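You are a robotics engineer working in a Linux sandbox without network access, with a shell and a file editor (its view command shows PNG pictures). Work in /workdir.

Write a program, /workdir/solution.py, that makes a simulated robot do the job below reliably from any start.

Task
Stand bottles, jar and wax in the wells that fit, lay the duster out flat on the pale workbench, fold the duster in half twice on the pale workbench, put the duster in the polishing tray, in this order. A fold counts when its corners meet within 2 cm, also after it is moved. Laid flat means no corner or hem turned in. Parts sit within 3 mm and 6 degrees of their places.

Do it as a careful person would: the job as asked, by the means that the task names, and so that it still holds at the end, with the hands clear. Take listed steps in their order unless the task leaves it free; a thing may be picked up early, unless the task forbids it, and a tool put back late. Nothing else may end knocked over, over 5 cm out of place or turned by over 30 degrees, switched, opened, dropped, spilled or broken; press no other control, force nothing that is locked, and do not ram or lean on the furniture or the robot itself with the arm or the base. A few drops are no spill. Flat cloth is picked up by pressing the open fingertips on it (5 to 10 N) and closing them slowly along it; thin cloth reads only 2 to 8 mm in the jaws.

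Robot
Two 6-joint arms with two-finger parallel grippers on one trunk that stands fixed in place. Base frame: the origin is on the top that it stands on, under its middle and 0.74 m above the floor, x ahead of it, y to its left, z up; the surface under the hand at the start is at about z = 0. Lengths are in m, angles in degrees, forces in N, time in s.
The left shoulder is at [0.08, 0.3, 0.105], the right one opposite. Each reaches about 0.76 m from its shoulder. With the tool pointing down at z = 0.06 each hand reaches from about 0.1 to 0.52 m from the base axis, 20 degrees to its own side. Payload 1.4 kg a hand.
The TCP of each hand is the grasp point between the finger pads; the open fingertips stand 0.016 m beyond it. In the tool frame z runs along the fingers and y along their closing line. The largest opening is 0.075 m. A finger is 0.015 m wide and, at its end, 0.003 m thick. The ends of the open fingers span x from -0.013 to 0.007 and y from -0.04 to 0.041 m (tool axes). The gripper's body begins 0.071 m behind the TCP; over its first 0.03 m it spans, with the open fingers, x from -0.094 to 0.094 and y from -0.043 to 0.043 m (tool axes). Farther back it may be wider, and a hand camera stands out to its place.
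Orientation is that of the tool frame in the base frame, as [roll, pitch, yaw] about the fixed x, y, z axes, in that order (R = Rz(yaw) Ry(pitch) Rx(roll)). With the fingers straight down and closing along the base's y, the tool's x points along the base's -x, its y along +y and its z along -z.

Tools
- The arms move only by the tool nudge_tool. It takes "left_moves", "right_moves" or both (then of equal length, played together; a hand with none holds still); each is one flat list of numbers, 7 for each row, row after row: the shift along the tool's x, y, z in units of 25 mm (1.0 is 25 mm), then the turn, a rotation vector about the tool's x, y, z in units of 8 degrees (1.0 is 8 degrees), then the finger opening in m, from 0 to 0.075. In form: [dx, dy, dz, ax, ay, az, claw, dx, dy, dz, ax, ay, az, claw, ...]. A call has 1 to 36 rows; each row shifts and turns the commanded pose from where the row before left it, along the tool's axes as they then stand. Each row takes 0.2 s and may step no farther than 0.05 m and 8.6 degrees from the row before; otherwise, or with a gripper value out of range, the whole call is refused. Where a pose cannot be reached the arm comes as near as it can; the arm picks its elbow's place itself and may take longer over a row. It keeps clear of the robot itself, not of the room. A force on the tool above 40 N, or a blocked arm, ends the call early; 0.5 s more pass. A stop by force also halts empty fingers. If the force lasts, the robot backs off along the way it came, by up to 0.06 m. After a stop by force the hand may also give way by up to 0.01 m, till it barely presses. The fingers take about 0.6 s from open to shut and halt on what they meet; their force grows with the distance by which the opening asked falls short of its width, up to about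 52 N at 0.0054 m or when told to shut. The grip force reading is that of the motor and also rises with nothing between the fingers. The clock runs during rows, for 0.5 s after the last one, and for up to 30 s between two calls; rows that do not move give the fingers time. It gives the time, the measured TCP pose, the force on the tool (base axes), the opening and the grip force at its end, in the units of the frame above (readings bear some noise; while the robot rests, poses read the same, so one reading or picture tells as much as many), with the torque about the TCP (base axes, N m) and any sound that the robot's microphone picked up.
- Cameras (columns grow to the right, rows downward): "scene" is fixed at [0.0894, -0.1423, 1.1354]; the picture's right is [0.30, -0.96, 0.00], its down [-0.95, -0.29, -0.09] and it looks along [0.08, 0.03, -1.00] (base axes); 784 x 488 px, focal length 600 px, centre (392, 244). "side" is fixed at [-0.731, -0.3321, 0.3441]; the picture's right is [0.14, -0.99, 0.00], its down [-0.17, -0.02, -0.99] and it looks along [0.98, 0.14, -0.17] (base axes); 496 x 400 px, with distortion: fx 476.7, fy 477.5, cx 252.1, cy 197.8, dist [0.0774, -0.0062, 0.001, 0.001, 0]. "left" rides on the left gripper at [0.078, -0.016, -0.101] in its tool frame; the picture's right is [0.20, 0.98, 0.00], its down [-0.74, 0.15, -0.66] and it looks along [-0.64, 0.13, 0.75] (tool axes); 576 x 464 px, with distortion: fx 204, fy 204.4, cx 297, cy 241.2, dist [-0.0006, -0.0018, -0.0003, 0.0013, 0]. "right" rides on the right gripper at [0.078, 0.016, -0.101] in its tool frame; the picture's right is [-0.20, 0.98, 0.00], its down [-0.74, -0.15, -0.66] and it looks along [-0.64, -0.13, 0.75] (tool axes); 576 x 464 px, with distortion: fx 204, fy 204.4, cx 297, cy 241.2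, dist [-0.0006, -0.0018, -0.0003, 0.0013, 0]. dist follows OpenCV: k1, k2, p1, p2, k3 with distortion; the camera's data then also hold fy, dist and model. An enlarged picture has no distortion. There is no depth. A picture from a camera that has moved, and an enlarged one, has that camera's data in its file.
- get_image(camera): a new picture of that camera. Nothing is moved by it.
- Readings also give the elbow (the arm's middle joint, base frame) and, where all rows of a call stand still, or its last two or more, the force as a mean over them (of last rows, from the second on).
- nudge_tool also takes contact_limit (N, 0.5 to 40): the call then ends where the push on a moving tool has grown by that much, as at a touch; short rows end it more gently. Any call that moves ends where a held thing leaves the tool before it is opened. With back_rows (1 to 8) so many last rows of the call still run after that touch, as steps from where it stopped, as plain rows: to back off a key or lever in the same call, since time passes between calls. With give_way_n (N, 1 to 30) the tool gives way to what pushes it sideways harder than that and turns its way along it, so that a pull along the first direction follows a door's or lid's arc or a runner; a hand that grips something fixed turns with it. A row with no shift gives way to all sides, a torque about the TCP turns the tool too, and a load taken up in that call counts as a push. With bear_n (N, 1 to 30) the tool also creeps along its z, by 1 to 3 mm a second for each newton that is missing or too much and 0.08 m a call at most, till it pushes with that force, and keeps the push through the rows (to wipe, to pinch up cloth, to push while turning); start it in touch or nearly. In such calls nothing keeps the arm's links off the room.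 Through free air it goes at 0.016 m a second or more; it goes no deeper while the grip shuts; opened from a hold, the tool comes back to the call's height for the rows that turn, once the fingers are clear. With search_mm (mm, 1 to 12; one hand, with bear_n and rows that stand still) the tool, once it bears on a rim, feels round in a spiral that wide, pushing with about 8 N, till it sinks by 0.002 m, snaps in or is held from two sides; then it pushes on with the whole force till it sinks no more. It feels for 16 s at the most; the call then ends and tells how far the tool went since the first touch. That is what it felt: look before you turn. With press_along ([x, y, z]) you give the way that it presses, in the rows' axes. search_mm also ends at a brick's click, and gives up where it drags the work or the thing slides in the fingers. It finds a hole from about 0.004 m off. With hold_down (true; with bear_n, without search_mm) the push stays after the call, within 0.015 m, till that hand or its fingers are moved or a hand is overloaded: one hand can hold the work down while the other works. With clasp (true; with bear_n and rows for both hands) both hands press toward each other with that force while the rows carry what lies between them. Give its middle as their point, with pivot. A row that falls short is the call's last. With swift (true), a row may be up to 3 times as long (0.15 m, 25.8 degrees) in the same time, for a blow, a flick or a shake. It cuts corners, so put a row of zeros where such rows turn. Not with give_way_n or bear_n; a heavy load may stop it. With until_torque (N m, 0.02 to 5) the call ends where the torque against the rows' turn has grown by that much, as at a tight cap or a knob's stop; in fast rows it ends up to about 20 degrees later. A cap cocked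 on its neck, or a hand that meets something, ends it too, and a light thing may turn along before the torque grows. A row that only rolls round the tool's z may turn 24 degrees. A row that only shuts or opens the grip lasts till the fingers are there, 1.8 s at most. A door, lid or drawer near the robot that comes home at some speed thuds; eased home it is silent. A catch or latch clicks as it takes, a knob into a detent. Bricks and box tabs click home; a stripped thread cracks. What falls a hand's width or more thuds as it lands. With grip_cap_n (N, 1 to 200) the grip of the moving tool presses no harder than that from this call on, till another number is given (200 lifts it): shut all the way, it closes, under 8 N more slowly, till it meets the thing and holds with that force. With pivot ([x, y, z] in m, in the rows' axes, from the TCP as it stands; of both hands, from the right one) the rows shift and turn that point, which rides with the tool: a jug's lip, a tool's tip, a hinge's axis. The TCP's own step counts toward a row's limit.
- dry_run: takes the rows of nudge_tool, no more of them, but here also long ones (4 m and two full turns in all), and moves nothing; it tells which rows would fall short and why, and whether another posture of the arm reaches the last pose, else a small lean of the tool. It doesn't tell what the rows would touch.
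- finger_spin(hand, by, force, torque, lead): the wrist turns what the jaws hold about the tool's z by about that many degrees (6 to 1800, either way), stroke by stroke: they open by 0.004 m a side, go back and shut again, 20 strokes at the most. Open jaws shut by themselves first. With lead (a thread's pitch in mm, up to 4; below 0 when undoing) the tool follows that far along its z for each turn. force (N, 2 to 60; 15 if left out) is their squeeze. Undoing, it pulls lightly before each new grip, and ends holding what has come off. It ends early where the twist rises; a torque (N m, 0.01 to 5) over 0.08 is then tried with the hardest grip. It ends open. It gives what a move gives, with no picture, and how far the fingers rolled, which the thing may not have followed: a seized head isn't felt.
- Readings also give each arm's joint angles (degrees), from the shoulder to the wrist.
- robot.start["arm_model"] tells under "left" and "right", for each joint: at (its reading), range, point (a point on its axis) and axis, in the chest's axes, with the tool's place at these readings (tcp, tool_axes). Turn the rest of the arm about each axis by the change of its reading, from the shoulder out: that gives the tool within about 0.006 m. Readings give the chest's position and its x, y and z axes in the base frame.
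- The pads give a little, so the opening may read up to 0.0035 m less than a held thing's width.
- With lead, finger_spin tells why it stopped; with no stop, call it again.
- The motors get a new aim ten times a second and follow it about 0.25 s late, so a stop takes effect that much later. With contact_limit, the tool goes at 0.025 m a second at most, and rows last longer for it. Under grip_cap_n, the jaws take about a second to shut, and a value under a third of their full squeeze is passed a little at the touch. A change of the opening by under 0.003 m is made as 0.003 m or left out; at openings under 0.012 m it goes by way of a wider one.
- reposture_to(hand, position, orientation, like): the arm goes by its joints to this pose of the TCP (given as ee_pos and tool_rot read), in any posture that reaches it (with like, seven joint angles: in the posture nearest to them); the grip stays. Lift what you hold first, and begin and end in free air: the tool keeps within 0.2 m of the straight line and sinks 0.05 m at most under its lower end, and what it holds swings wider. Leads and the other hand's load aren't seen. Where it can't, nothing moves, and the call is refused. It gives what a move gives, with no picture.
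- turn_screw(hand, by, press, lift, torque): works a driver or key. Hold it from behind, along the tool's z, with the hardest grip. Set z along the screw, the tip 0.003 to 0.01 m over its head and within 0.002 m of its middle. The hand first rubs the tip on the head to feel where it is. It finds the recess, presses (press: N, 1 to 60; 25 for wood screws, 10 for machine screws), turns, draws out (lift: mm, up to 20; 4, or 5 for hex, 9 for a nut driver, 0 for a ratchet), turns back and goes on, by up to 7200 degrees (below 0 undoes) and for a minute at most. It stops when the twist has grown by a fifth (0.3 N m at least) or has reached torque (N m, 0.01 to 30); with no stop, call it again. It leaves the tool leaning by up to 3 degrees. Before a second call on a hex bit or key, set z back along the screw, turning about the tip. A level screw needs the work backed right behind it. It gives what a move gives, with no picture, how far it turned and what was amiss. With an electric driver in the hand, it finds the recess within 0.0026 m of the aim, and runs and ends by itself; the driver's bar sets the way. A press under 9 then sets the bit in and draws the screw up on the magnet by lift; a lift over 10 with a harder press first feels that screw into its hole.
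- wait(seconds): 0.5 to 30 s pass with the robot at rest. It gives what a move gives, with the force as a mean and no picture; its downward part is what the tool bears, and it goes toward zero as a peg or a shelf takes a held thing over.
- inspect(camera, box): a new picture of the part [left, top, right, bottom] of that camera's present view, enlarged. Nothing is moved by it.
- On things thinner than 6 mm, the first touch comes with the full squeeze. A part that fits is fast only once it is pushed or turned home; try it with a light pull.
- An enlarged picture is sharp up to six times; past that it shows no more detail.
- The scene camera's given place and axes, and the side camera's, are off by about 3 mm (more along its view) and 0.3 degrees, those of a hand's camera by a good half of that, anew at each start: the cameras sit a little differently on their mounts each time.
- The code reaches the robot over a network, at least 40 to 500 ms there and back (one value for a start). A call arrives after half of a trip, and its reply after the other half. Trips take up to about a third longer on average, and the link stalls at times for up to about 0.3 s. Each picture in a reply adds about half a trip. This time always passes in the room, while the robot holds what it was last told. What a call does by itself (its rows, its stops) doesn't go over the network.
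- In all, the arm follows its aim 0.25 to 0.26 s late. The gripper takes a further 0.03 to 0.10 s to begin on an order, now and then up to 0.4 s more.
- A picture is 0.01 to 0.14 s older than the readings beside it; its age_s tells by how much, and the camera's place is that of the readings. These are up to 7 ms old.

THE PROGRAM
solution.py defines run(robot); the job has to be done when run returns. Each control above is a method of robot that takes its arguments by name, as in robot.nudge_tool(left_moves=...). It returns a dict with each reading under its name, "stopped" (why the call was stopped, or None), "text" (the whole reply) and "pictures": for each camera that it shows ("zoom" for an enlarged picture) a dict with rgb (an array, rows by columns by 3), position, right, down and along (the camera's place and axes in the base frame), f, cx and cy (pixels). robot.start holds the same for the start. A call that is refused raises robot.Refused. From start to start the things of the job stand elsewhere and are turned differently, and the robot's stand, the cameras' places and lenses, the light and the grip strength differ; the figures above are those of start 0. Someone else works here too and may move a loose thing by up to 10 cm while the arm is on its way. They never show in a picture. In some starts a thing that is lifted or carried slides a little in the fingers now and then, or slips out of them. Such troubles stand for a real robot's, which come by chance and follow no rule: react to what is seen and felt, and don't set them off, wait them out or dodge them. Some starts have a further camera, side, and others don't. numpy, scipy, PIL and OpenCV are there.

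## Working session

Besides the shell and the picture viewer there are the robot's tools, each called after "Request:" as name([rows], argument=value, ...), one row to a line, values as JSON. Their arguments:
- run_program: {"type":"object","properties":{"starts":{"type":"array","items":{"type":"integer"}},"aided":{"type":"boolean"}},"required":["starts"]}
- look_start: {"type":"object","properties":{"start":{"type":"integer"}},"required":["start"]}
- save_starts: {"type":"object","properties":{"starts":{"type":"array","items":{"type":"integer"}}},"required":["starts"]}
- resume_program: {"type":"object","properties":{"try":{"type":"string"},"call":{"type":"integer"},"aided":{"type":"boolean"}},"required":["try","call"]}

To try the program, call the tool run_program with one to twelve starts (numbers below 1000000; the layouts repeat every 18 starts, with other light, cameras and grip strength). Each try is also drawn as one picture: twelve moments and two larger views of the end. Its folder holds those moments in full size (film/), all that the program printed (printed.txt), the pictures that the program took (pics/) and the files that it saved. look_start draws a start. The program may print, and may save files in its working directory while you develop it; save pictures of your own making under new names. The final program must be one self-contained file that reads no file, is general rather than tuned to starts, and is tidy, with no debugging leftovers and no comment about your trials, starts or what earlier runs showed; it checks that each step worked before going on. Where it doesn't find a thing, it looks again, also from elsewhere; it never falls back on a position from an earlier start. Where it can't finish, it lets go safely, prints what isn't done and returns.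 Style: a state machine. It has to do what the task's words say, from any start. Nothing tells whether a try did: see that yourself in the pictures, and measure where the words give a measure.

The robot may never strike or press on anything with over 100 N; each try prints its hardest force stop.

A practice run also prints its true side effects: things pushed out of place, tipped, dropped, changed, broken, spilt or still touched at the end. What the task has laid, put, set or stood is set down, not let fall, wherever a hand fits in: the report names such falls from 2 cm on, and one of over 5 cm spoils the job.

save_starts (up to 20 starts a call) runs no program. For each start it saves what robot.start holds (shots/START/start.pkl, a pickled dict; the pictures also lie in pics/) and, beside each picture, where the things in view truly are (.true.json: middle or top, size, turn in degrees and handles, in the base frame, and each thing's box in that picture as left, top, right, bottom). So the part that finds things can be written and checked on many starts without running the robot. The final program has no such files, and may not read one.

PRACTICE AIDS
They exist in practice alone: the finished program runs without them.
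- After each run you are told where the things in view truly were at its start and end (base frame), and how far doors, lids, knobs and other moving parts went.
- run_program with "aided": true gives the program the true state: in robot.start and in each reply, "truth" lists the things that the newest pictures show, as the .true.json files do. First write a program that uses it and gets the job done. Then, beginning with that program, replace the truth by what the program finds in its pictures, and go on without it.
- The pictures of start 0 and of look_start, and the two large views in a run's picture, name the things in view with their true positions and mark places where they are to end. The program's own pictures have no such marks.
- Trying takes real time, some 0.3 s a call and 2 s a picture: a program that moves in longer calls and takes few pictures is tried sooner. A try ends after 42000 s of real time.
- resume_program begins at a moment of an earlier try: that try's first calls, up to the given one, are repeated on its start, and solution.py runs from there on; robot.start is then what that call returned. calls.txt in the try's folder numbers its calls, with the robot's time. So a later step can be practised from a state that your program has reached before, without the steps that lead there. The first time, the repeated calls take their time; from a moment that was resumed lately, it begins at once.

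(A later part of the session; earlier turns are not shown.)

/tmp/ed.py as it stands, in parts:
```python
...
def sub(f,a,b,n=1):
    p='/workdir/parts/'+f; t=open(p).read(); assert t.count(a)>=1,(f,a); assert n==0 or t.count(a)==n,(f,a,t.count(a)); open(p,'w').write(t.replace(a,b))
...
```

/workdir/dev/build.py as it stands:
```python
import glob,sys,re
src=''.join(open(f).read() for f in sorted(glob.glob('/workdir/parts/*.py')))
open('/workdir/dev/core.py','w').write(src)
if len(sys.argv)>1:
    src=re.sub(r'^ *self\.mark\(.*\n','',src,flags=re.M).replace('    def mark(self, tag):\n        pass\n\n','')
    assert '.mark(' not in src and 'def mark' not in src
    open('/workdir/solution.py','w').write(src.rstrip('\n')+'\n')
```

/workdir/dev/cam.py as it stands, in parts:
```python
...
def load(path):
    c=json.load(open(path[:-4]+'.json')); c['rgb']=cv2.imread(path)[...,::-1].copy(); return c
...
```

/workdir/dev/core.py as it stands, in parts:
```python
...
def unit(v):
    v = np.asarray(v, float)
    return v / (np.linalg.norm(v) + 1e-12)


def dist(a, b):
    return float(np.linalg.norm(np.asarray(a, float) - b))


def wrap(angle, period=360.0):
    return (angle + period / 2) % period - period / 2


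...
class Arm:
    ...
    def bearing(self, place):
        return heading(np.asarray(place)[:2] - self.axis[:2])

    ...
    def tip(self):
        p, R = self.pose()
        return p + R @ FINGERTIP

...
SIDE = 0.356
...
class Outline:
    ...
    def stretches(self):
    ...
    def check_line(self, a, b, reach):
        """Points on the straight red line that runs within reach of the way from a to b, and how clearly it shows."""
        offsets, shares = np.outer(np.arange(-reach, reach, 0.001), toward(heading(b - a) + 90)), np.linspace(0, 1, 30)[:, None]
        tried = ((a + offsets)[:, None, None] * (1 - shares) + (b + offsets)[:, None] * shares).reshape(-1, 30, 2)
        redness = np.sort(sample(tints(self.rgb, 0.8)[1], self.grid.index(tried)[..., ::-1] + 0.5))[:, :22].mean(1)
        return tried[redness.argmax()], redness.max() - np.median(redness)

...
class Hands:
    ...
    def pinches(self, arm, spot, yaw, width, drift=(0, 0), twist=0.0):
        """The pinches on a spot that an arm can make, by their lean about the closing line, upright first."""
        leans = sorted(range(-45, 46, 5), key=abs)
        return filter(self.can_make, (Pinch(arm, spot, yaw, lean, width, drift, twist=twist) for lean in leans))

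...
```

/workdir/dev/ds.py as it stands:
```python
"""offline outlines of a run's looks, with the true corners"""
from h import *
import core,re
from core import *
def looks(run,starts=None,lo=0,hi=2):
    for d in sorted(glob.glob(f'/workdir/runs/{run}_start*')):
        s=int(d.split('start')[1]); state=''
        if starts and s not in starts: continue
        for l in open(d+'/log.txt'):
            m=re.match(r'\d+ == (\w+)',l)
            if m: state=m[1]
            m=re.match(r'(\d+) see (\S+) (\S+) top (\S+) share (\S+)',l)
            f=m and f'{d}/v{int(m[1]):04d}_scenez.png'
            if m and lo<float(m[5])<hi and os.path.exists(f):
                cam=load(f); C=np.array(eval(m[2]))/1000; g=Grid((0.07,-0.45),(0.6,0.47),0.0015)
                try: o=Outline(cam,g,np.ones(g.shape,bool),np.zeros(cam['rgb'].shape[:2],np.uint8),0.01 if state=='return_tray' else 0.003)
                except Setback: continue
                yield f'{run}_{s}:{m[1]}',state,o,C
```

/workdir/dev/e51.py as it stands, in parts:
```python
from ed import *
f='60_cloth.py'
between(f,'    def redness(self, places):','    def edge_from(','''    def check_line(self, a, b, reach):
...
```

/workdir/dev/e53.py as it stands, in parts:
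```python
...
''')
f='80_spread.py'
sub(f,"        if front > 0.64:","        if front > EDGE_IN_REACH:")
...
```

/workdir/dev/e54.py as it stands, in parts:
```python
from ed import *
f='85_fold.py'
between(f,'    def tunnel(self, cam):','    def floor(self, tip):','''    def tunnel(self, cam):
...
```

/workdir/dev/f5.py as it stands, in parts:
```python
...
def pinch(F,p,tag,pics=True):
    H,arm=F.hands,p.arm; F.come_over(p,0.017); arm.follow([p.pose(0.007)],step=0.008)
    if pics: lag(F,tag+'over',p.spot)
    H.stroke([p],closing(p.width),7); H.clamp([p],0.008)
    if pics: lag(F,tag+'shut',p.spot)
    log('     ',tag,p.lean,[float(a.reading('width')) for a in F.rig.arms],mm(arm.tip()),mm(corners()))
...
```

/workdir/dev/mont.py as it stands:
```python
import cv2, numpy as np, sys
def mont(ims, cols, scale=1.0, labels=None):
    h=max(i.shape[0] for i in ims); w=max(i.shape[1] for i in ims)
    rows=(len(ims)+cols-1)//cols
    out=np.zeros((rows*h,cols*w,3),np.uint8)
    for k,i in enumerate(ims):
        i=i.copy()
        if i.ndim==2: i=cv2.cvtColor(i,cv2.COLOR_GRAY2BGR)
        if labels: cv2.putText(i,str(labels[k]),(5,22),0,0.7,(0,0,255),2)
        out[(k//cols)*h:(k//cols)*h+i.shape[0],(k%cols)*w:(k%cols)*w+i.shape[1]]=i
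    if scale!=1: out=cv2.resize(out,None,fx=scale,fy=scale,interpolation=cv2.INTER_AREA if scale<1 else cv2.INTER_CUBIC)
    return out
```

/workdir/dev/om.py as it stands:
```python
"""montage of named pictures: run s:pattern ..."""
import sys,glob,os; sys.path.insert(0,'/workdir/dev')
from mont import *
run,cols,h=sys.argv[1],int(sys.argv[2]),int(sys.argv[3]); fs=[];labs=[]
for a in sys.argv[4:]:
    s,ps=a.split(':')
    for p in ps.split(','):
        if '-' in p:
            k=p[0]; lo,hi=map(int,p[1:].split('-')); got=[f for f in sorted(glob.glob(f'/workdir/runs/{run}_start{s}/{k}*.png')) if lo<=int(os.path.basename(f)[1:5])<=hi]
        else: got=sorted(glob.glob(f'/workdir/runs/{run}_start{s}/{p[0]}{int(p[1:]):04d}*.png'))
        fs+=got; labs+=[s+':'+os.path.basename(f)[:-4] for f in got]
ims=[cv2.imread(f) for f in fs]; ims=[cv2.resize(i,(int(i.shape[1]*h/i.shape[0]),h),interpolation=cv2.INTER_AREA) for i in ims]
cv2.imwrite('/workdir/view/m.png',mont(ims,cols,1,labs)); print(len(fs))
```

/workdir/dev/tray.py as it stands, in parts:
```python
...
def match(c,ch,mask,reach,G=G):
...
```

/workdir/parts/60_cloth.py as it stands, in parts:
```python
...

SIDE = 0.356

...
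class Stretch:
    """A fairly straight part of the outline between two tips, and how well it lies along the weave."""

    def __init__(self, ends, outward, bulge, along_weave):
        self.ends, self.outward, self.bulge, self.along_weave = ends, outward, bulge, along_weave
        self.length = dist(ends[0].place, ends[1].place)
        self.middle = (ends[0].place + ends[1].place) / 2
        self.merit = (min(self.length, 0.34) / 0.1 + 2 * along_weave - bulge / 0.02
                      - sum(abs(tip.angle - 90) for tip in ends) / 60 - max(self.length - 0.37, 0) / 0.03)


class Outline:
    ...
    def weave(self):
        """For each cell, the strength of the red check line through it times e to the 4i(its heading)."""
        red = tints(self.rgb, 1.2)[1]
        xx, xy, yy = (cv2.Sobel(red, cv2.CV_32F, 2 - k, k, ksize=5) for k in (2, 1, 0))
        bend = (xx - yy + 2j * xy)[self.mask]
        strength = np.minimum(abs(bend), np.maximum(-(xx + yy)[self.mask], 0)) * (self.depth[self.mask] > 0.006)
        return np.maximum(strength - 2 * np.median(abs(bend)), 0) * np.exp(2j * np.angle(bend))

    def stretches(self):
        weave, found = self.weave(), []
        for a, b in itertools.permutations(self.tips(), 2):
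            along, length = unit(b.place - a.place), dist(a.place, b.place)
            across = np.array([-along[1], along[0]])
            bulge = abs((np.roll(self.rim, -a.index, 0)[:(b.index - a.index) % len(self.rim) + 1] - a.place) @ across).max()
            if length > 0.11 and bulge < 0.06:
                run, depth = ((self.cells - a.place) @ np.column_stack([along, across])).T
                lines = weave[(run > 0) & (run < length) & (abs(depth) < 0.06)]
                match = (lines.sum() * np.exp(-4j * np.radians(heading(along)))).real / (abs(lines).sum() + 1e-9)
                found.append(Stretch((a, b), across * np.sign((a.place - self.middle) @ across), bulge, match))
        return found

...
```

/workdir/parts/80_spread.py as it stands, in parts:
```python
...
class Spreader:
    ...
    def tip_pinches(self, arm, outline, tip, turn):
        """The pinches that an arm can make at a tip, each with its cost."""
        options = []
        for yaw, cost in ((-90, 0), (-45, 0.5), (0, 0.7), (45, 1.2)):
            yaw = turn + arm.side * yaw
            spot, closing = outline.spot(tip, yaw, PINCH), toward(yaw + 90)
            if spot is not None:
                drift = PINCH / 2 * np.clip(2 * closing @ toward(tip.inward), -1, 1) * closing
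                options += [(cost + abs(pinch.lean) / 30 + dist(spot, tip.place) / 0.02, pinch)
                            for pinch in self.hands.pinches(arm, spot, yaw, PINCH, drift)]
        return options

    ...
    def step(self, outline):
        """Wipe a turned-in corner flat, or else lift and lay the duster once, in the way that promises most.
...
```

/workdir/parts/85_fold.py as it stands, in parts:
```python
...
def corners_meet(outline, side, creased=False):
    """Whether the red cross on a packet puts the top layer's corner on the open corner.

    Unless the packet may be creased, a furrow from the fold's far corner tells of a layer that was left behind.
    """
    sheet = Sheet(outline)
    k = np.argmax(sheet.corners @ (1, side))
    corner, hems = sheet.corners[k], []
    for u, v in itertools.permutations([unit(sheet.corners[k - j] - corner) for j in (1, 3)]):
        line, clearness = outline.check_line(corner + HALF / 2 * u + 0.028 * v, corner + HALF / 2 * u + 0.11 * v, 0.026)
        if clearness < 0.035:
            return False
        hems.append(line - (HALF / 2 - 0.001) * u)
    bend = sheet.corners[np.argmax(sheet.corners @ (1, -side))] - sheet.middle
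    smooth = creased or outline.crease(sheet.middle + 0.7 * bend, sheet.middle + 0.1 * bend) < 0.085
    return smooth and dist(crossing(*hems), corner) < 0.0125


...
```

```bash
cd /workdir; for s in 44 45 54 55 56 57 58 59 60 61 65; do grep -A1 "== fold_once" runs/148_start$s/log.txt | grep see | sed "s/^/$s /" | cut -c1-230; done; python3 - <<'E'
import json,glob
f=sorted(glob.glob('/workdir/runs/148_start45/v04*_scenez.json'))[3]
for t in json.load(open(f))['truth']:
    if 'duster' in str(t.get('name','')): print(f,t)
E
```

```text
44 353 see [[184,-144,9],[182,201,1],[533,205,1],[532,-150,2]] 0.99 top 0.009 share 0.97 [348,351,346,351] stray 9 [5,2,2,5] whole 1 [345, 493, 348, 351, 495, 355]
45 436 see [[523,-186,1],[179,-141,1],[200,194,9],[547,161,11]] 0.97 top 0.011 share 0.94 [340,349,343,342] stray 10 [9,4,7,2] whole 1 [346, 498, 347, 335, 476, 348]
54 519 see [[176,-202,1],[189,129,1],[518,161,1],[523,-187,11]] 0.96 top 0.011 share 0.96 [353,346,352,339] stray 11 [6,3,7,1] whole 1 [331, 498, 347, 330, 459, 348]
54 841 see [[183,140,14],[526,139,1],[527,-212,8],[176,-198,5]] 0.99 top 0.014 share 0.96 [350,348,344,353] stray 9 [2,0,5,6] whole 1 [343, 492, 338, 351, 485, 351]
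55 527 see [[129,169,5],[133,-175,2],[485,-172,-8],[475,165,5]] 0.98 top 0.007 share 0.94 [347,339,348,335] stray 10 [3,5,6,0] whole 1 [344, 493, 346, 352, 482, 337]
56 321 see [[518,214,1],[167,192,10],[183,-149,17],[526,-140,1]] 0.99 top 0.017 share 0.98 [354,351,356,347] stray 6 [7,6,4,3] whole 1 [351, 494, 354, 341, 489, 343]
56 531 see [[186,197,6],[540,168,1],[510,-185,1],[168,-149,7]] 0.98 top 0.015 share 0.97 [341,357,351,352] stray 7 [6,4,5,4] whole 1 [355, 500, 346, 354, 488, 343]
57 345 see [[528,-164,1],[181,-136,1],[198,206,8],[548,188,1]] 0.99 top 0.009 share 0.97 [345,352,350,354] stray 7 [6,3,0,8] whole 1 [348, 495, 352, 342, 489, 350]
57 728 see [[185,203,6],[527,211,1],[532,-145,1],[186,-143,1]] 0.98 top 0.009 share 0.97 [350,351,353,344] stray 7 [5,6,2,2] whole 1 [342, 491, 346, 356, 491, 346]
58 416 see [[132,213,1],[133,-146,1],[489,-137,4],[485,207,8]] 1.0 top 0.012 share 0.98 [354,352,347,355] stray 6 [2,3,4,4] whole 1 [359, 499, 353, 356, 498, 344]
58 727 see [[540,202,8],[194,204,14],[181,-141,5],[519,-140,17]] 1.0 top 0.017 share 0.97 [351,351,348,352] stray 13 [5,8,3,10] whole 1 [346, 496, 342, 345, 473, 338]
59 379 see [[168,189,1],[516,186,-1],[528,-157,-2],[175,-155,1]] 1.0 top 0.012 share 0.97 [346,353,351,346] stray 11 [8,4,2,6] whole 1 [348, 499, 344, 343, 482, 353]
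59 731 see [[484,-170,1],[134,-131,1],[181,221,4],[525,172,-11]] 1.0 top 0.006 share 0.97 [349,348,352,350] stray 11 [5,5,7,2] whole 1 [352, 494, 344, 355, 494, 347]
60 404 see [[177,196,1],[515,187,16],[515,-158,1],[175,-144,8]] 0.96 top 0.016 share 0.97 [345,352,345,355] stray 8 [9,6,7,5] whole 1 [338, 489, 340, 345, 474, 340]
61 622 see [[543,-120,8],[487,225,18],[147,179,1],[220,-139,1]] 0.97 top 0.018 share 0.94 [348,340,350,342] stray 15 [3,6,3,7] whole 1 [349, 496, 323, 343, 451, 326]
65 538 see [[132,216,5],[486,200,1],[484,-142,4],[129,-141,2]] 1.0 top 0.014 share 0.99 [355,350,354,354] stray 12 [2,1,9,5] whole 1 [354, 502, 357, 342, 493, 355]
/workdir/runs/148_start45/v0436_scenez.json {'name': 'duster', 'centre': [0.365, 0.008, 0.001], 'corners': [[0.547, 0.161, 0.011], [0.2, 0.194, 0.009], [0.179, -0.141, 0.001], [0.523, -0.186, 0.001]], 'top_z': 0.011, 'own_corners': [[0.523, -0.186, 0.001], [0.179, -0.141, 0.001], [0.2, 0.194, 0.009], [0.547, 0.161, 0.011]], 'lies_open': 0.97}
```

```bash
cd /workdir; python3 dev/f1.py 148 | head -40
```

```text
148_start45  436 454 hemWW moved  9  lo-up[ -1,  9] z 5, 6 was z 1, 1 | lying 18* lo-up[  3,-13] z 1,14 was z 9,11
148_start54  519 534 hem   moved 38* lo-up[-30, 24] z 5, 7 was z 1, 1 | lying 11  lo-up[  1, -6] z 1,11 was z 1,11
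148_start54  841 858 hem   moved  2  lo-up[ -2, -1] z 1, 1 was z14, 1 | lying  8  lo-up[ -2,  7] z 1, 5 was z 5, 8
148_start55  527 543 hem   moved  3  lo-up[ -2,  2] z 1, 2 was z 2,-8 | lying 20* lo-up[ 11,-11] z 1,14 was z 5, 5
148_start56  321 338 hemW  moved  4  lo-up[  0, -4] z 1, 2 was z17, 1 | lying  7  lo-up[ -1,  7] z 1, 2 was z10, 1
148_start56  531 548 hem   moved  6  lo-up[ -2,  6] z 1, 2 was z 7, 1 | lying  4  lo-up[ -1, -4] z 1, 1 was z 6, 1
148_start57  345 363 hem   moved  8  lo-up[ -2,  8] z 1, 2 was z 1, 1 | lying  4  lo-up[ -4,  1] z 1, 2 was z 8, 1
148_start57  728 746 hem   moved  1  lo-up[ -1,  1] z 5, 6 was z 1, 1 | lying  2  lo-up[ -2,  1] z 1, 1 was z 6, 1
148_start58  416 433 tipW  moved  7  lo-up[  2, -6] z 1, 4 was z 1, 4 | lying 14  lo-up[  3, -9] z 1,12 was z 1, 8
148_start58  727 744 hem   moved 20* lo-up[  8,-11] z 2,17 was z 5,17 | lying  7  lo-up[  0,  3] z 1, 8 was z14, 8
148_start59  379 395 hem   moved  5  lo-up[ -1,  5] z 7, 9 was z 1,-2 | lying 13  lo-up[  2,-13] z 1, 3 was z 1,-1
148_start59  731 749 tip   moved  5  lo-up[  3, -4] z 1, 2 was z 1, 1 | lying  3  lo-up[  1, -3] z 1, 2 was z 4,-11
148_start60  404 420 hem   moved  6  lo-up[  3,  2] z 1, 6 was z 8, 1 | lying 15  lo-up[  4, -4] z 2,16 was z 1,16
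148_start61  622 640 hemW  moved 38* lo-up[-35, 17] z 3, 5 was z 1, 8 | lying 19* lo-up[  6,  5] z 1,19 was z 1,18
148_start65  538 553 tip   moved  4  lo-up[  0, -2] z 1, 5 was z 2, 4 | lying 15  lo-up[  3,-15] z 1, 4 was z 5, 1
```

```bash
cd /workdir; python3 dev/om.py 148 5 300 64:o253,o274,o299,o367,o396,o418,o439,o464,o512,o585,o612,o662,o685,o713,o757; awk '$1>=367 && $1<=515' runs/148_start64/log.txt | grep -v "==" | cut -c1-200
```

```text
15
367 see [[532,-114,10],[312,-118,1],[319,140,7],[553,170,31]] 0.55 top 0.038 share 0.55 [234,320,219,294] stray 13 [5,1,5,3] whole 1 [220, 331, 285, 258, 376, 237]
367 take [('l', '[346,155]', -89, 0, 'c2:31'), ('r', '[348,-112]', 90, 5, 'c1:36')]
378   stroked [0.0017, 0.002] ['[363,162,-1]', '[365,-114,-2]']
380   widths [0.0017, 0.002]
386   inward True span 0.317 turn 0
389   undo [0.0017, 0.002]
396 see [[484,-158,1],[133,-141,1],[159,174,12],[493,121,2]] 0.91 top 0.025 share 0.89 [355,314,347,323] stray 11 [4,3,6,7] whole 1 [351, 464, 279, 316, 445, 338]
396 take [('l', '[164,-116]', 42, -15, 'c1:40'), ('r', '[458,-131]', 132, 0, 'c0:37')]
408   stroked [0.0, 0.0026] ['[158,-124,2]', '[459,-133,-3]']
410   undo [0.0, 0.002]
413   XX Setback('a pinch took no cloth') < clamp < gather < take < step < spread_duster
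418 see [[481,-167,10],[144,-156,1],[149,133,4],[489,105,2]] 0.86 top 0.021 share 0.85 [344,305,355,311] stray 14 [5,1,7,6] whole 1 [337, 447, 272, 289, 432, 341]
418 take [('l', '[168,-128]', 43, -20, 'c1:36'), ('r', '[454,-136]', 133, 0, 'c0:41')]
429   stroked [0.0, 0.002] ['[159,-134,3]', '[452,-137,-3]']
431   undo [0.0, 0.002]
434   XX Setback('a pinch took no cloth') < clamp < gather < take < step < spread_duster
439 see [[477,-175,14],[147,-168,1],[143,119,4],[483,89,2]] 0.83 top 0.021 share 0.82 [333,291,356,310] stray 17 [6,8,5,6] whole 1 [330, 445, 264, 287, 423, 341]
439 take [('l', '[170,118]', -88, 0, 'c2:27'), ('r', '[176,-154]', 91, 15, 'c1:32')]
447   stroked [0.0023, 0.0017] ['[189,124,1]', '[196,-151,0]']
449   widths [0.0023, 0.0017]
454   inward True span 0.288 turn 1
457   undo [0.0023, 0.0017]
464 see [[485,-124,1],[133,-122,1],[143,165,2],[484,154,2]] 0.89 top 0.013 share 0.89 [353,314,353,318] stray 6 [2,4,5,3] whole 1 [352, 447, 278, 287, 446, 341]
464 take [('l', '[162,-95]', 44, -15, 'c1:39'), ('r', '[458,-98]', 134, 0, 'c0:37')]
476   stroked [0.0, 0.002] ['[154,-100,2]', '[459,-98,-3]']
478   undo [0.0, 0.002]
481   XX Setback('a pinch took no cloth') < clamp < gather < take < step < spread_duster
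486 see [[479,-135,4],[146,-140,1],[136,137,2],[476,141,2]] 0.85 top 0.014 share 0.85 [305,342,307,354] stray 8 [5,3,0,5] whole 1 [333, 437, 276, 277, 433, 340]
486 take [('l', '[156,154]', -85, 0, 'c2:25'), ('r', '[175,-125]', 94, 10, 'c1:32')]
495   stroked [0.002, 0.0017] ['[175,160,1]', '[194,-123,-1]']
497   widths [0.002, 0.0017]
502   inward True span 0.301 turn 4
505   undo [0.0017, 0.0017]
512 see [[483,-116,1],[133,-122,1],[141,160,3],[477,162,2]] 0.91 top 0.016 share 0.88 [319,353,311,352] stray 7 [8,2,3,4] whole 1 [350, 439, 278, 282, 446, 336]
512 take [('l', '[160,180]', -88, 0, 'c2:27'), ('r', '[164,-109]', 91, 10, 'c1:34')]
```

View /workdir/view/m.png

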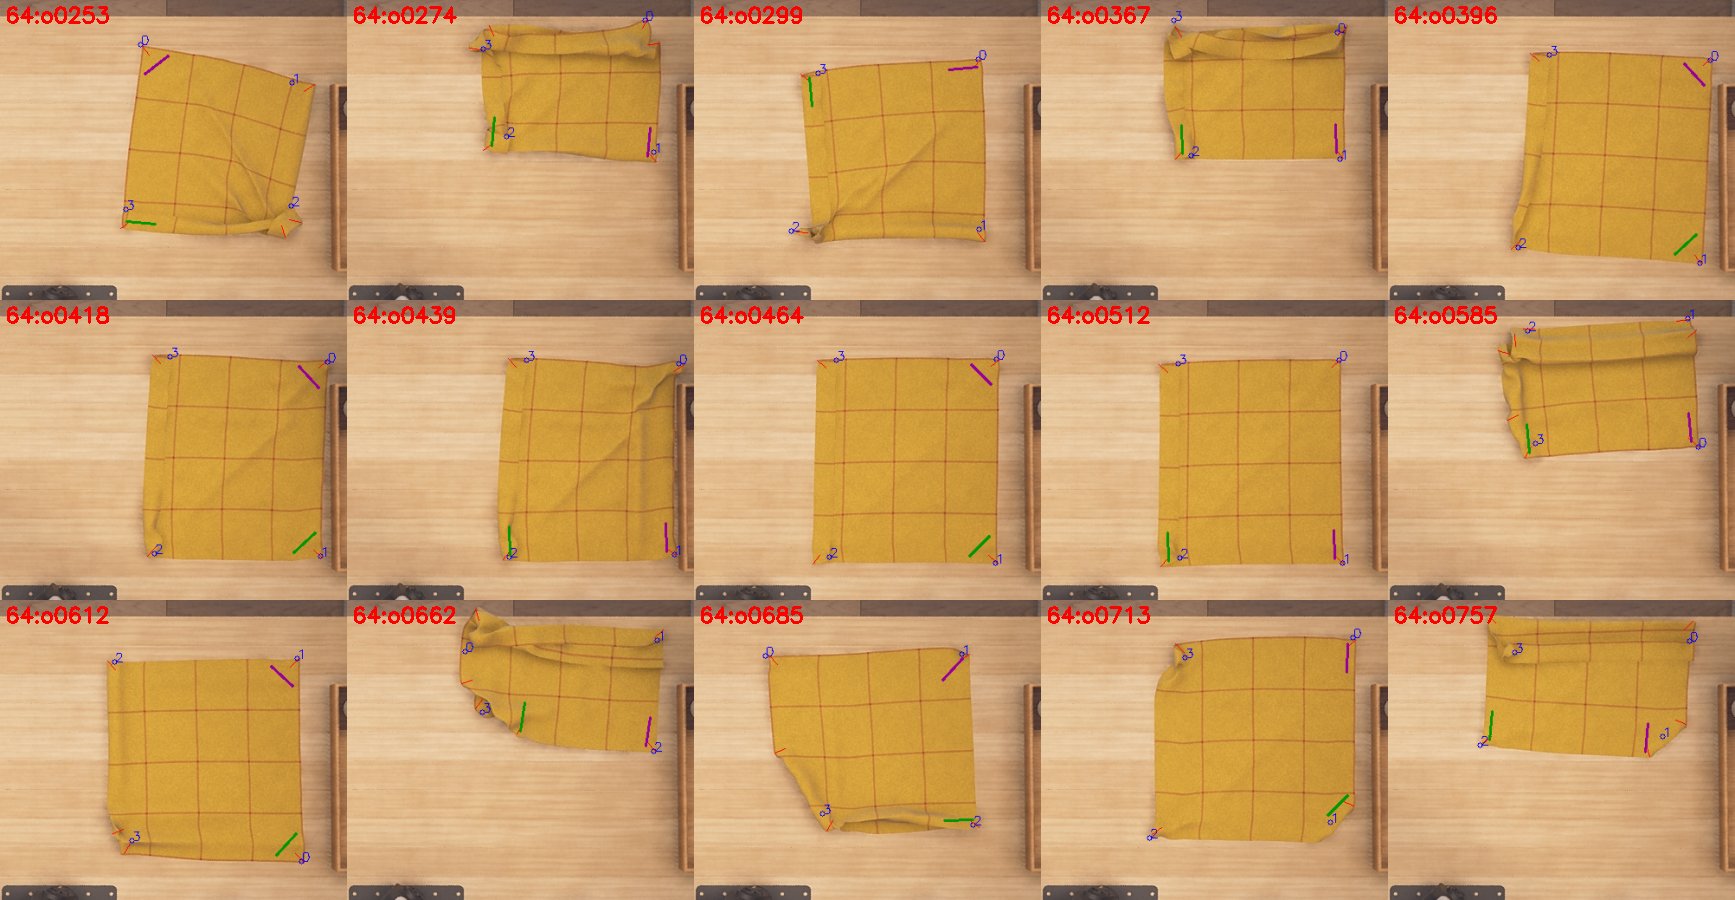

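```bash
cd /workdir; cat > dev/t63.py <<'E'
import sys,re,glob,os
import numpy as np
rows=[]
for d in sorted(d for r in sys.argv[1:] for d in glob.glob(f'/workdir/runs/{r}_start*')):
    if not os.path.exists(d+'/log.txt'): continue
    P=None
    for l in open(d+'/log.txt'):
        m=re.match(r'(\d+) take (HEM )?(\[.*\])',l)
        if m: P=eval(m[3]); hem=bool(m[2]); n=m[1]
        m=re.match(r'(\d+) +stroked (\[.*?\]) (\[.*\])',l)
        if m and P:
            for p,w,t in zip(P,eval(m[2]),eval(m[3])):
                s=1 if p[0]=='l' else -1; xy=np.array(eval(p[1]))-[80,300*s]; b=np.degrees(np.arctan2(xy[1],xy[0]))
                rows.append((d[14:],n,hem,len(P),s,np.hypot(*xy),(p[2]-b+180)%360-180,p[3],w,eval(t)[2],p[4]))
            P=None
import pickle; pickle.dump(rows,open('/tmp/pinches.pkl','wb'))
for hem in(True,False):
    R=[r for r in rows if r[2]==hem]; print('hem',hem,len(R),'fail',sum(r[8]<0.0002 for r in R))
    for lo,hi in((0,30),(30,60),(60,80),(80,100),(100,120),(120,150),(150,181)):
        print(' roll',lo,hi,*['%s: %d/%d'%((a,b),sum(r[8]<0.0002 for r in Q),len(Q)) for a,b in((0,3),(3,12),(12,22),(22,50)) for Q in [[r for r in R if lo<=abs(r[6])<hi and a<=abs(r[7])<b]]])
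for r in rows:
    if r[8]<0.0002: print(r[0],r[1],'H'*r[2],r[3],r[4],'r %d roll %d lean %d'%(r[5],r[6]*r[4],r[7]),'z',r[9],r[10])
E
python3 dev/t63.py 120 143 147 148
```

```text
hem True 190 fail 4
 roll 0 30 (0, 3): 1/5 (3, 12): 0/0 (12, 22): 0/0 (22, 50): 0/0
 roll 30 60 (0, 3): 3/118 (3, 12): 0/0 (12, 22): 0/0 (22, 50): 0/0
 roll 60 80 (0, 3): 0/66 (3, 12): 0/0 (12, 22): 0/0 (22, 50): 0/0
 roll 80 100 (0, 3): 0/1 (3, 12): 0/0 (12, 22): 0/0 (22, 50): 0/0
 roll 100 120 (0, 3): 0/0 (3, 12): 0/0 (12, 22): 0/0 (22, 50): 0/0
 roll 120 150 (0, 3): 0/0 (3, 12): 0/0 (12, 22): 0/0 (22, 50): 0/0
 roll 150 181 (0, 3): 0/0 (3, 12): 0/0 (12, 22): 0/0 (22, 50): 0/0
hem False 874 fail 36
 roll 0 30 (0, 3): 1/59 (3, 12): 2/54 (12, 22): 0/29 (22, 50): 4/31
 roll 30 60 (0, 3): 6/161 (3, 12): 2/60 (12, 22): 0/36 (22, 50): 0/50
 roll 60 80 (0, 3): 0/162 (3, 12): 4/73 (12, 22): 1/29 (22, 50): 2/37
 roll 80 100 (0, 3): 1/13 (3, 12): 0/7 (12, 22): 0/5 (22, 50): 0/3
 roll 100 120 (0, 3): 2/25 (3, 12): 1/11 (12, 22): 1/13 (22, 50): 3/3
 roll 120 150 (0, 3): 0/0 (3, 12): 1/2 (12, 22): 3/7 (22, 50): 2/4
 roll 150 181 (0, 3): 0/0 (3, 12): 0/0 (12, 22): 0/0 (22, 50): 0/0
143_start18 236  2 -1 r 227 roll -99 lean 0 z -3 c1:99
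143_start20 248  2 1 r 434 roll -102 lean 5 z 0 c1:27
143_start20 696  2 -1 r 498 roll 118 lean -25 z 4 c3:50
143_start25 216  2 1 r 271 roll 109 lean -25 z 2 c0:43
143_start25 409  2 -1 r 474 roll 121 lean -25 z 3 c1:35
143_start25 483  2 -1 r 385 roll -63 lean 5 z 0 c0:49
143_start25 634  2 1 r 419 roll 122 lean -10 z 3 c3:32
143_start25 684  2 -1 r 394 roll -18 lean 5 z 0 c0:49
143_start28 352  2 -1 r 423 roll -103 lean 0 z -5 c3:36
143_start28 586  2 1 r 437 roll -77 lean 10 z 0 c1:34
143_start28 608  2 1 r 599 roll -6 lean 40 z 8 c0:12
143_start35 613  2 -1 r 442 roll 69 lean 5 z 0 c3:31
143_start40 539 H 2 -1 r 340 roll -50 lean 0 z -2 c1:27
143_start40 719  2 1 r 209 roll -48 lean 0 z 0 c2:13
143_start40 739  2 1 r 186 roll 59 lean 0 z 0 c2:31
143_start48 761  2 1 r 487 roll 119 lean -25 z 3 c1:9
147_start44 278  2 1 r 226 roll 53 lean 0 z 1 c0:35
147_start54 260  2 -1 r 224 roll -55 lean 0 z 1 c3:35
147_start55 303  2 -1 r 409 roll 55 lean 0 z 1 c2:44
147_start56 312  2 1 r 400 roll 69 lean 25 z 4 c1:63
147_start65 210  2 -1 r 441 roll -45 lean 5 z 0 c2:32
147_start65 284  2 -1 r 481 roll 120 lean -25 z 2 c2:32
147_start65 328  2 1 r 292 roll -7 lean 0 z 0 c3:17
147_start65 328  2 -1 r 302 roll -49 lean 10 z 1 c0:35
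148_start44 656  2 -1 r 611 roll 6 lean 40 z 4 c1:39
148_start44 703  2 -1 r 606 roll 6 lean 35 z 4 c1:40
148_start45 674  2 1 r 252 roll -36 lean 0 z 2 c3:26
148_start57 605  2 -1 r 437 roll 117 lean -20 z -1 c1:41
148_start58 634 H 2 -1 r 221 roll -35 lean 0 z 1 c3:24
148_start58 653 H 2 -1 r 209 roll -21 lean 0 z 1 c3:23
148_start59 642  2 -1 r 597 roll -26 lean 40 z 10 c0:37
148_start60 198  2 -1 r 463 roll -72 lean 35 z 5 c3:32
148_start60 217  2 -1 r 459 roll -75 lean 10 z 1 c3:33
148_start61 320  2 -1 r 237 roll -15 lean 10 z 0 c3:38
148_start61 475  2 -1 r 438 roll -67 lean 20 z 0 c2:41
148_start61 589 H 2 1 r 163 roll -30 lean 0 z -1 c2:23
148_start64 396  2 1 r 424 roll 120 lean -15 z 2 c1:40
148_start64 418  2 1 r 436 roll 121 lean -20 z 3 c1:36
148_start64 464  2 1 r 403 roll 122 lean -15 z 2 c1:39
148_start64 713  2 1 r 441 roll 113 lean 0 z 1 c1:31
```

```bash
cd /workdir; cat > dev/t64.py <<'E'
from ds import *
import sys
out=[]
for run in sys.argv[1:]:
  for n,s,o,C in looks(run,lo=0.35,hi=0.96):
    if s!='spread_duster': continue
    for st in o.stretches():
        if st.length<0.2: continue
        a,b=(t.place for t in st.ends); ks=[np.linalg.norm(C[:,:2]-p,axis=1).argmin() for p in(a,b)]; ds=[dist(C[k,:2],p) for k,p in zip(ks,(a,b))]
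        adj=(ks[0]-ks[1])%2==1
        off=[(a-C[k,:2])@st.outward for k in ks]
        u=unit(b-a); A,B=a+0.03*u-SIDE/4*st.outward,b-0.03*u-SIDE/4*st.outward
        line,cl=o.check_line(A,B,0.012)
        out.append((n,o.share,st.length,st.along_weave,st.bulge,st.merit,adj,max(ds),max(np.abs(off)),cl,(line[0]-A)@st.outward,(line[-1]-B)@st.outward))
pickle.dump(out,open('/tmp/str.pkl','wb')); print(len(out))
E
time dev/py dev/t64.py 147 148; cat > dev/t65.py <<'E'
import pickle,numpy as np
R=pickle.load(open('/tmp/str.pkl','rb'))
for lo in (0.2,0.3):
  Q=[r for r in R if r[2]>lo and r[4]<0.03 and r[3]>0.3]
  true=[r for r in Q if r[6] and r[8]<0.014]; fake=[r for r in Q if not(r[6] and r[8]<0.022)]
  print(len(true),len(fake))
  for name,S in(('true',true),('fake',fake)):
    print(name,np.histogram([r[9] for r in S],[0,.01,.02,.03,.04,.05,.06,.08,.2])[0])
E
python3 dev/t65.py
```

```text
1158
521 287
true [ 66  23  10  16  27  49 256  74]
fake [198  16  11   5   4   7  27  19]
379 129
true [ 46  17   7   9  21  32 192  55]
fake [99  8  2  1  1  2  9  7]
real	0m22.505s
user	0m20.186s
sys	0m2.814s
```

```bash
cd /workdir; cp -r parts parts_old23; cat > dev/e55.py <<'E'
from ed import *
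sub('60_cloth.py','''    """A fairly straight part of the outline between two tips, and how well it lies along the weave."""

    def __init__(self, ends, outward, bulge, along_weave):''','''    """A fairly straight part of the outline between two tips; a hem lies along the weave, a check away from a red line."""

    def __init__(self, ends, outward, bulge, along_weave, lined):''')
sub('60_cloth.py','''(min(self.length, 0.34) / 0.1 + 2 * along_weave - bulge / 0.02''','''(min(self.length, 0.34) / 0.1 + 2 * along_weave + 1.2 * lined - bulge / 0.02''')
sub('60_cloth.py','''                found.append(Stretch((a, b), across * np.sign((a.place - self.middle) @ across), bulge, match))''',
'''                outward = across * np.sign((a.place - self.middle) @ across)
                check = [place - SIDE / 4 * outward for place in (a.place + 0.03 * along, b.place - 0.03 * along)]
                found.append(Stretch((a, b), outward, bulge, match, length > 0.2 and self.check_line(*check, 0.012)[1] > CLEAR_LINE))''')
sub('60_cloth.py','SIDE = 0.356','SIDE, CLEAR_LINE = 0.356, 0.035')
sub('85_fold.py','if clearness < 0.035:','if clearness < CLEAR_LINE:')
sub('80_spread.py','''                options += [(cost + abs(pinch.lean) / 30 + dist(spot, tip.place) / 0.02, pinch)''',
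'''                cost += dist(spot, tip.place) / 0.02 + 3 * (abs(wrap(yaw - arm.bearing(spot))) > 108)
                options += [(cost + abs(pinch.lean) / 30, pinch)''')
E
(cd dev && python3 e55.py) && python3 dev/build.py; cat > dev/t66.py <<'E'
"""what the spreader would do at logged looks"""
from ds import *
import sys
class Done(Exception): pass
def plan(run,s,ns):
    for name,state,o,C in looks(run,[s]):
        n=int(name.split(':')[1])
        if n not in ns: continue
        ck=max(f for f in glob.glob(f'/workdir/runs/{run}_start{s}/ck*.pkl') if int(f[-8:-4])<n)
        job=pickle.load(open(ck,'rb'))[0]; S=job.spreader; res=[]
        def take(P): res.append([(p.arm.name[0],'H'*bool(p.step),int(wrap(p.yaw-p.arm.bearing(p.spot))*p.arm.side),p.lean,'c%d:%d'%(np.linalg.norm(C[:,:2]-p.spot,axis=1).argmin(),1000*np.linalg.norm(C[:,:2]-p.spot,axis=1).min())) for p in P])
        job.hands.take=take; S.hang=lambda p:0; S.lay_outward=lambda p:res.append('O turn %d span %.2f'%(p.turn,p.span)); S.lay_inward=lambda p,g:res.append('%s turn %d span %.2f'%('iG'[int(g)],p.turn,p.span))
        S.toss=lambda o:res.append('T'); S.wipe=lambda o:res.append('W')
        t=time.time(); was=S.laid_outward; S.step(o); print(name,'%.2f'%o.share,'afterO'*was,*res,'%.1fs'%(time.time()-t))
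for a in sys.argv[2:]:
    s,ns=a.split(':'); plan(sys.argv[1],int(s),eval('['+ns+']'))
E
dev/py dev/t66.py 148 64:299,396,418,439,464,486,512,538,612,685,713 44:282,656,678,703,725 54:347,748,772,794 55:295,325,364 61:475,494,664,688 57:605,652 65:409 59:642 60:774; python3 dev/om.py 148 6 250 44:o282,o656,o678,o703 54:o347,o748,o772,o794 55:o295,o325,o364 61:o475,o494,o664,o688 57:o652 65:o409 59:o642
```

```text
148_64:299 0.74  [('l', '', -69, 0, 'c3:35'), ('r', '', 24, 10, 'c0:31')] i turn 4 span 0.24 0.4s
148_64:396 0.89  [('l', '', 0, 35, 'c0:37'), ('r', '', 67, 0, 'c1:32')] O turn -92 span 0.31 0.5s
148_64:418 0.85  [('l', '', 1, 35, 'c0:40'), ('r', '', 63, 0, 'c1:33')] O turn -91 span 0.30 0.5s
148_64:439 0.82  [('l', '', -30, 0, 'c2:27'), ('r', '', -39, 15, 'c1:33')] G turn 1 span 0.27 0.4s
148_64:464 0.89  [('l', '', 76, 0, 'c1:33'), ('r', '', -17, 25, 'c0:36')] G turn 89 span 0.29 0.5s
148_64:486 0.85  [('l', '', -29, 0, 'c2:26'), ('r', '', -37, 10, 'c1:32')] G turn 4 span 0.28 0.4s
148_64:512 0.88  [('l', '', -38, 0, 'c2:27'), ('r', '', -29, 10, 'c1:33')] G turn 0 span 0.29 0.4s
148_64:538 0.86  [('l', '', -72, 0, 'c3:36'), ('r', '', -17, 10, 'c0:37')] i turn 1 span 0.25 0.4s
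148_64:612 0.90  [('l', '', 78, 0, 'c0:33'), ('r', '', -18, 25, 'c1:38')] G turn 91 span 0.29 0.5s
148_64:685 0.80  [('l', '', 71, 20, 'c2:26'), ('r', '', -16, 30, 'c1:30')] i turn 93 span 0.24 0.5s
148_64:713 0.93  [('l', '', -69, 5, 'c3:9'), ('r', '', -69, 10, 'c0:36')] O turn 1 span 0.28 0.4s
148_44:282 0.88  [('l', '', 40, 10, 'c1:38'), ('r', '', 4, 40, 'c2:42')] i turn 89 span 0.28 0.5s
148_44:656 0.93  [('l', '', 53, 0, 'c2:28'), ('r', '', 5, 40, 'c1:39')] O turn 90 span 0.29 0.4s
148_44:678 0.92  [('l', '', -47, 0, 'c2:24'), ('r', '', -37, 5, 'c3:38')] G turn 2 span 0.30 0.4s
148_44:703 0.93  [('l', '', 54, 0, 'c2:31'), ('r', '', 4, 35, 'c1:40')] O turn 91 span 0.29 0.5s
148_44:725 0.90  [('l', '', -72, 0, 'c1:36'), ('r', '', -68, 0, 'c0:38')] O turn 5 span 0.31 0.4s
148_54:347 0.87  [('l', '', 52, 0, 'c2:37'), ('r', '', -42, 40, 'c1:36')] i turn 89 span 0.24 0.5s
148_54:748 0.82  [('l', '', 0, 40, 'c3:43'), ('r', '', 47, 15, 'c0:45')] i turn -94 span 0.24 0.5s
148_54:772 0.84  [('l', '', 5, 40, 'c3:42'), ('r', '', 41, 10, 'c0:42')] i turn -89 span 0.26 0.5s
148_54:794 0.82  [('l', '', -29, -5, 'c0:16'), ('r', '', -57, 15, 'c3:43')] i turn 4 span 0.26 0.4s
148_55:295 0.78  [('l', '', 41, 15, 'c3:32'), ('r', '', 6, 35, 'c0:44')] i turn 89 span 0.23 0.4s
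148_55:325 0.88  [('l', '', -37, 35, 'c1:34'), ('r', '', 62, 0, 'c2:42')] i turn -88 span 0.24 0.4s
148_55:364 0.83  [('l', '', -64, 0, 'c3:31'), ('r', '', -69, -5, 'c0:34')] O turn 5 span 0.28 0.4s
148_61:475 0.93  [('l', 'H', -54, 0, 'c0:25'), ('r', 'H', -31, 0, 'c3:13')] O turn -2 span 0.30 0.4s
148_61:494 0.92  [('l', '', -74, 30, 'c1:45'), ('r', '', 115, -20, 'c0:43')] i turn -89 span 0.24 0.5s
148_61:664 0.88  [('l', '', -76, 40, 'c2:44'), ('r', '', 117, -25, 'c1:34')] i turn -90 span 0.23 0.5s
148_61:688 0.85  [('l', 'H', -50, 0, 'c1:18'), ('r', 'H', -37, 0, 'c0:20')] G turn 0 span 0.31 0.4s
148_57:605 0.61  [('l', '', 58, 0, 'c1:38'), ('r', '', -1, 35, 'c0:46')] i turn 91 span 0.29 0.5s
148_57:652 0.92  [('l', '', 66, 0, 'c1:40'), ('r', '', -63, 20, 'c2:37')] i turn 83 span 0.25 0.5s
148_65:409 0.87  [('l', '', 60, 0, 'c0:40'), ('r', '', 3, 35, 'c3:41')] O turn 91 span 0.30 0.5s
148_59:642 0.83  [('l', '', 19, 0, 'c3:34'), ('r', '', -28, 40, 'c0:37')] i turn 73 span 0.28 0.4s
148_60:774 0.89  [('l', '', -75, 0, 'c0:29'), ('r', '', -66, 0, 'c3:35')] O turn 0 span 0.32 0.4s
18
```

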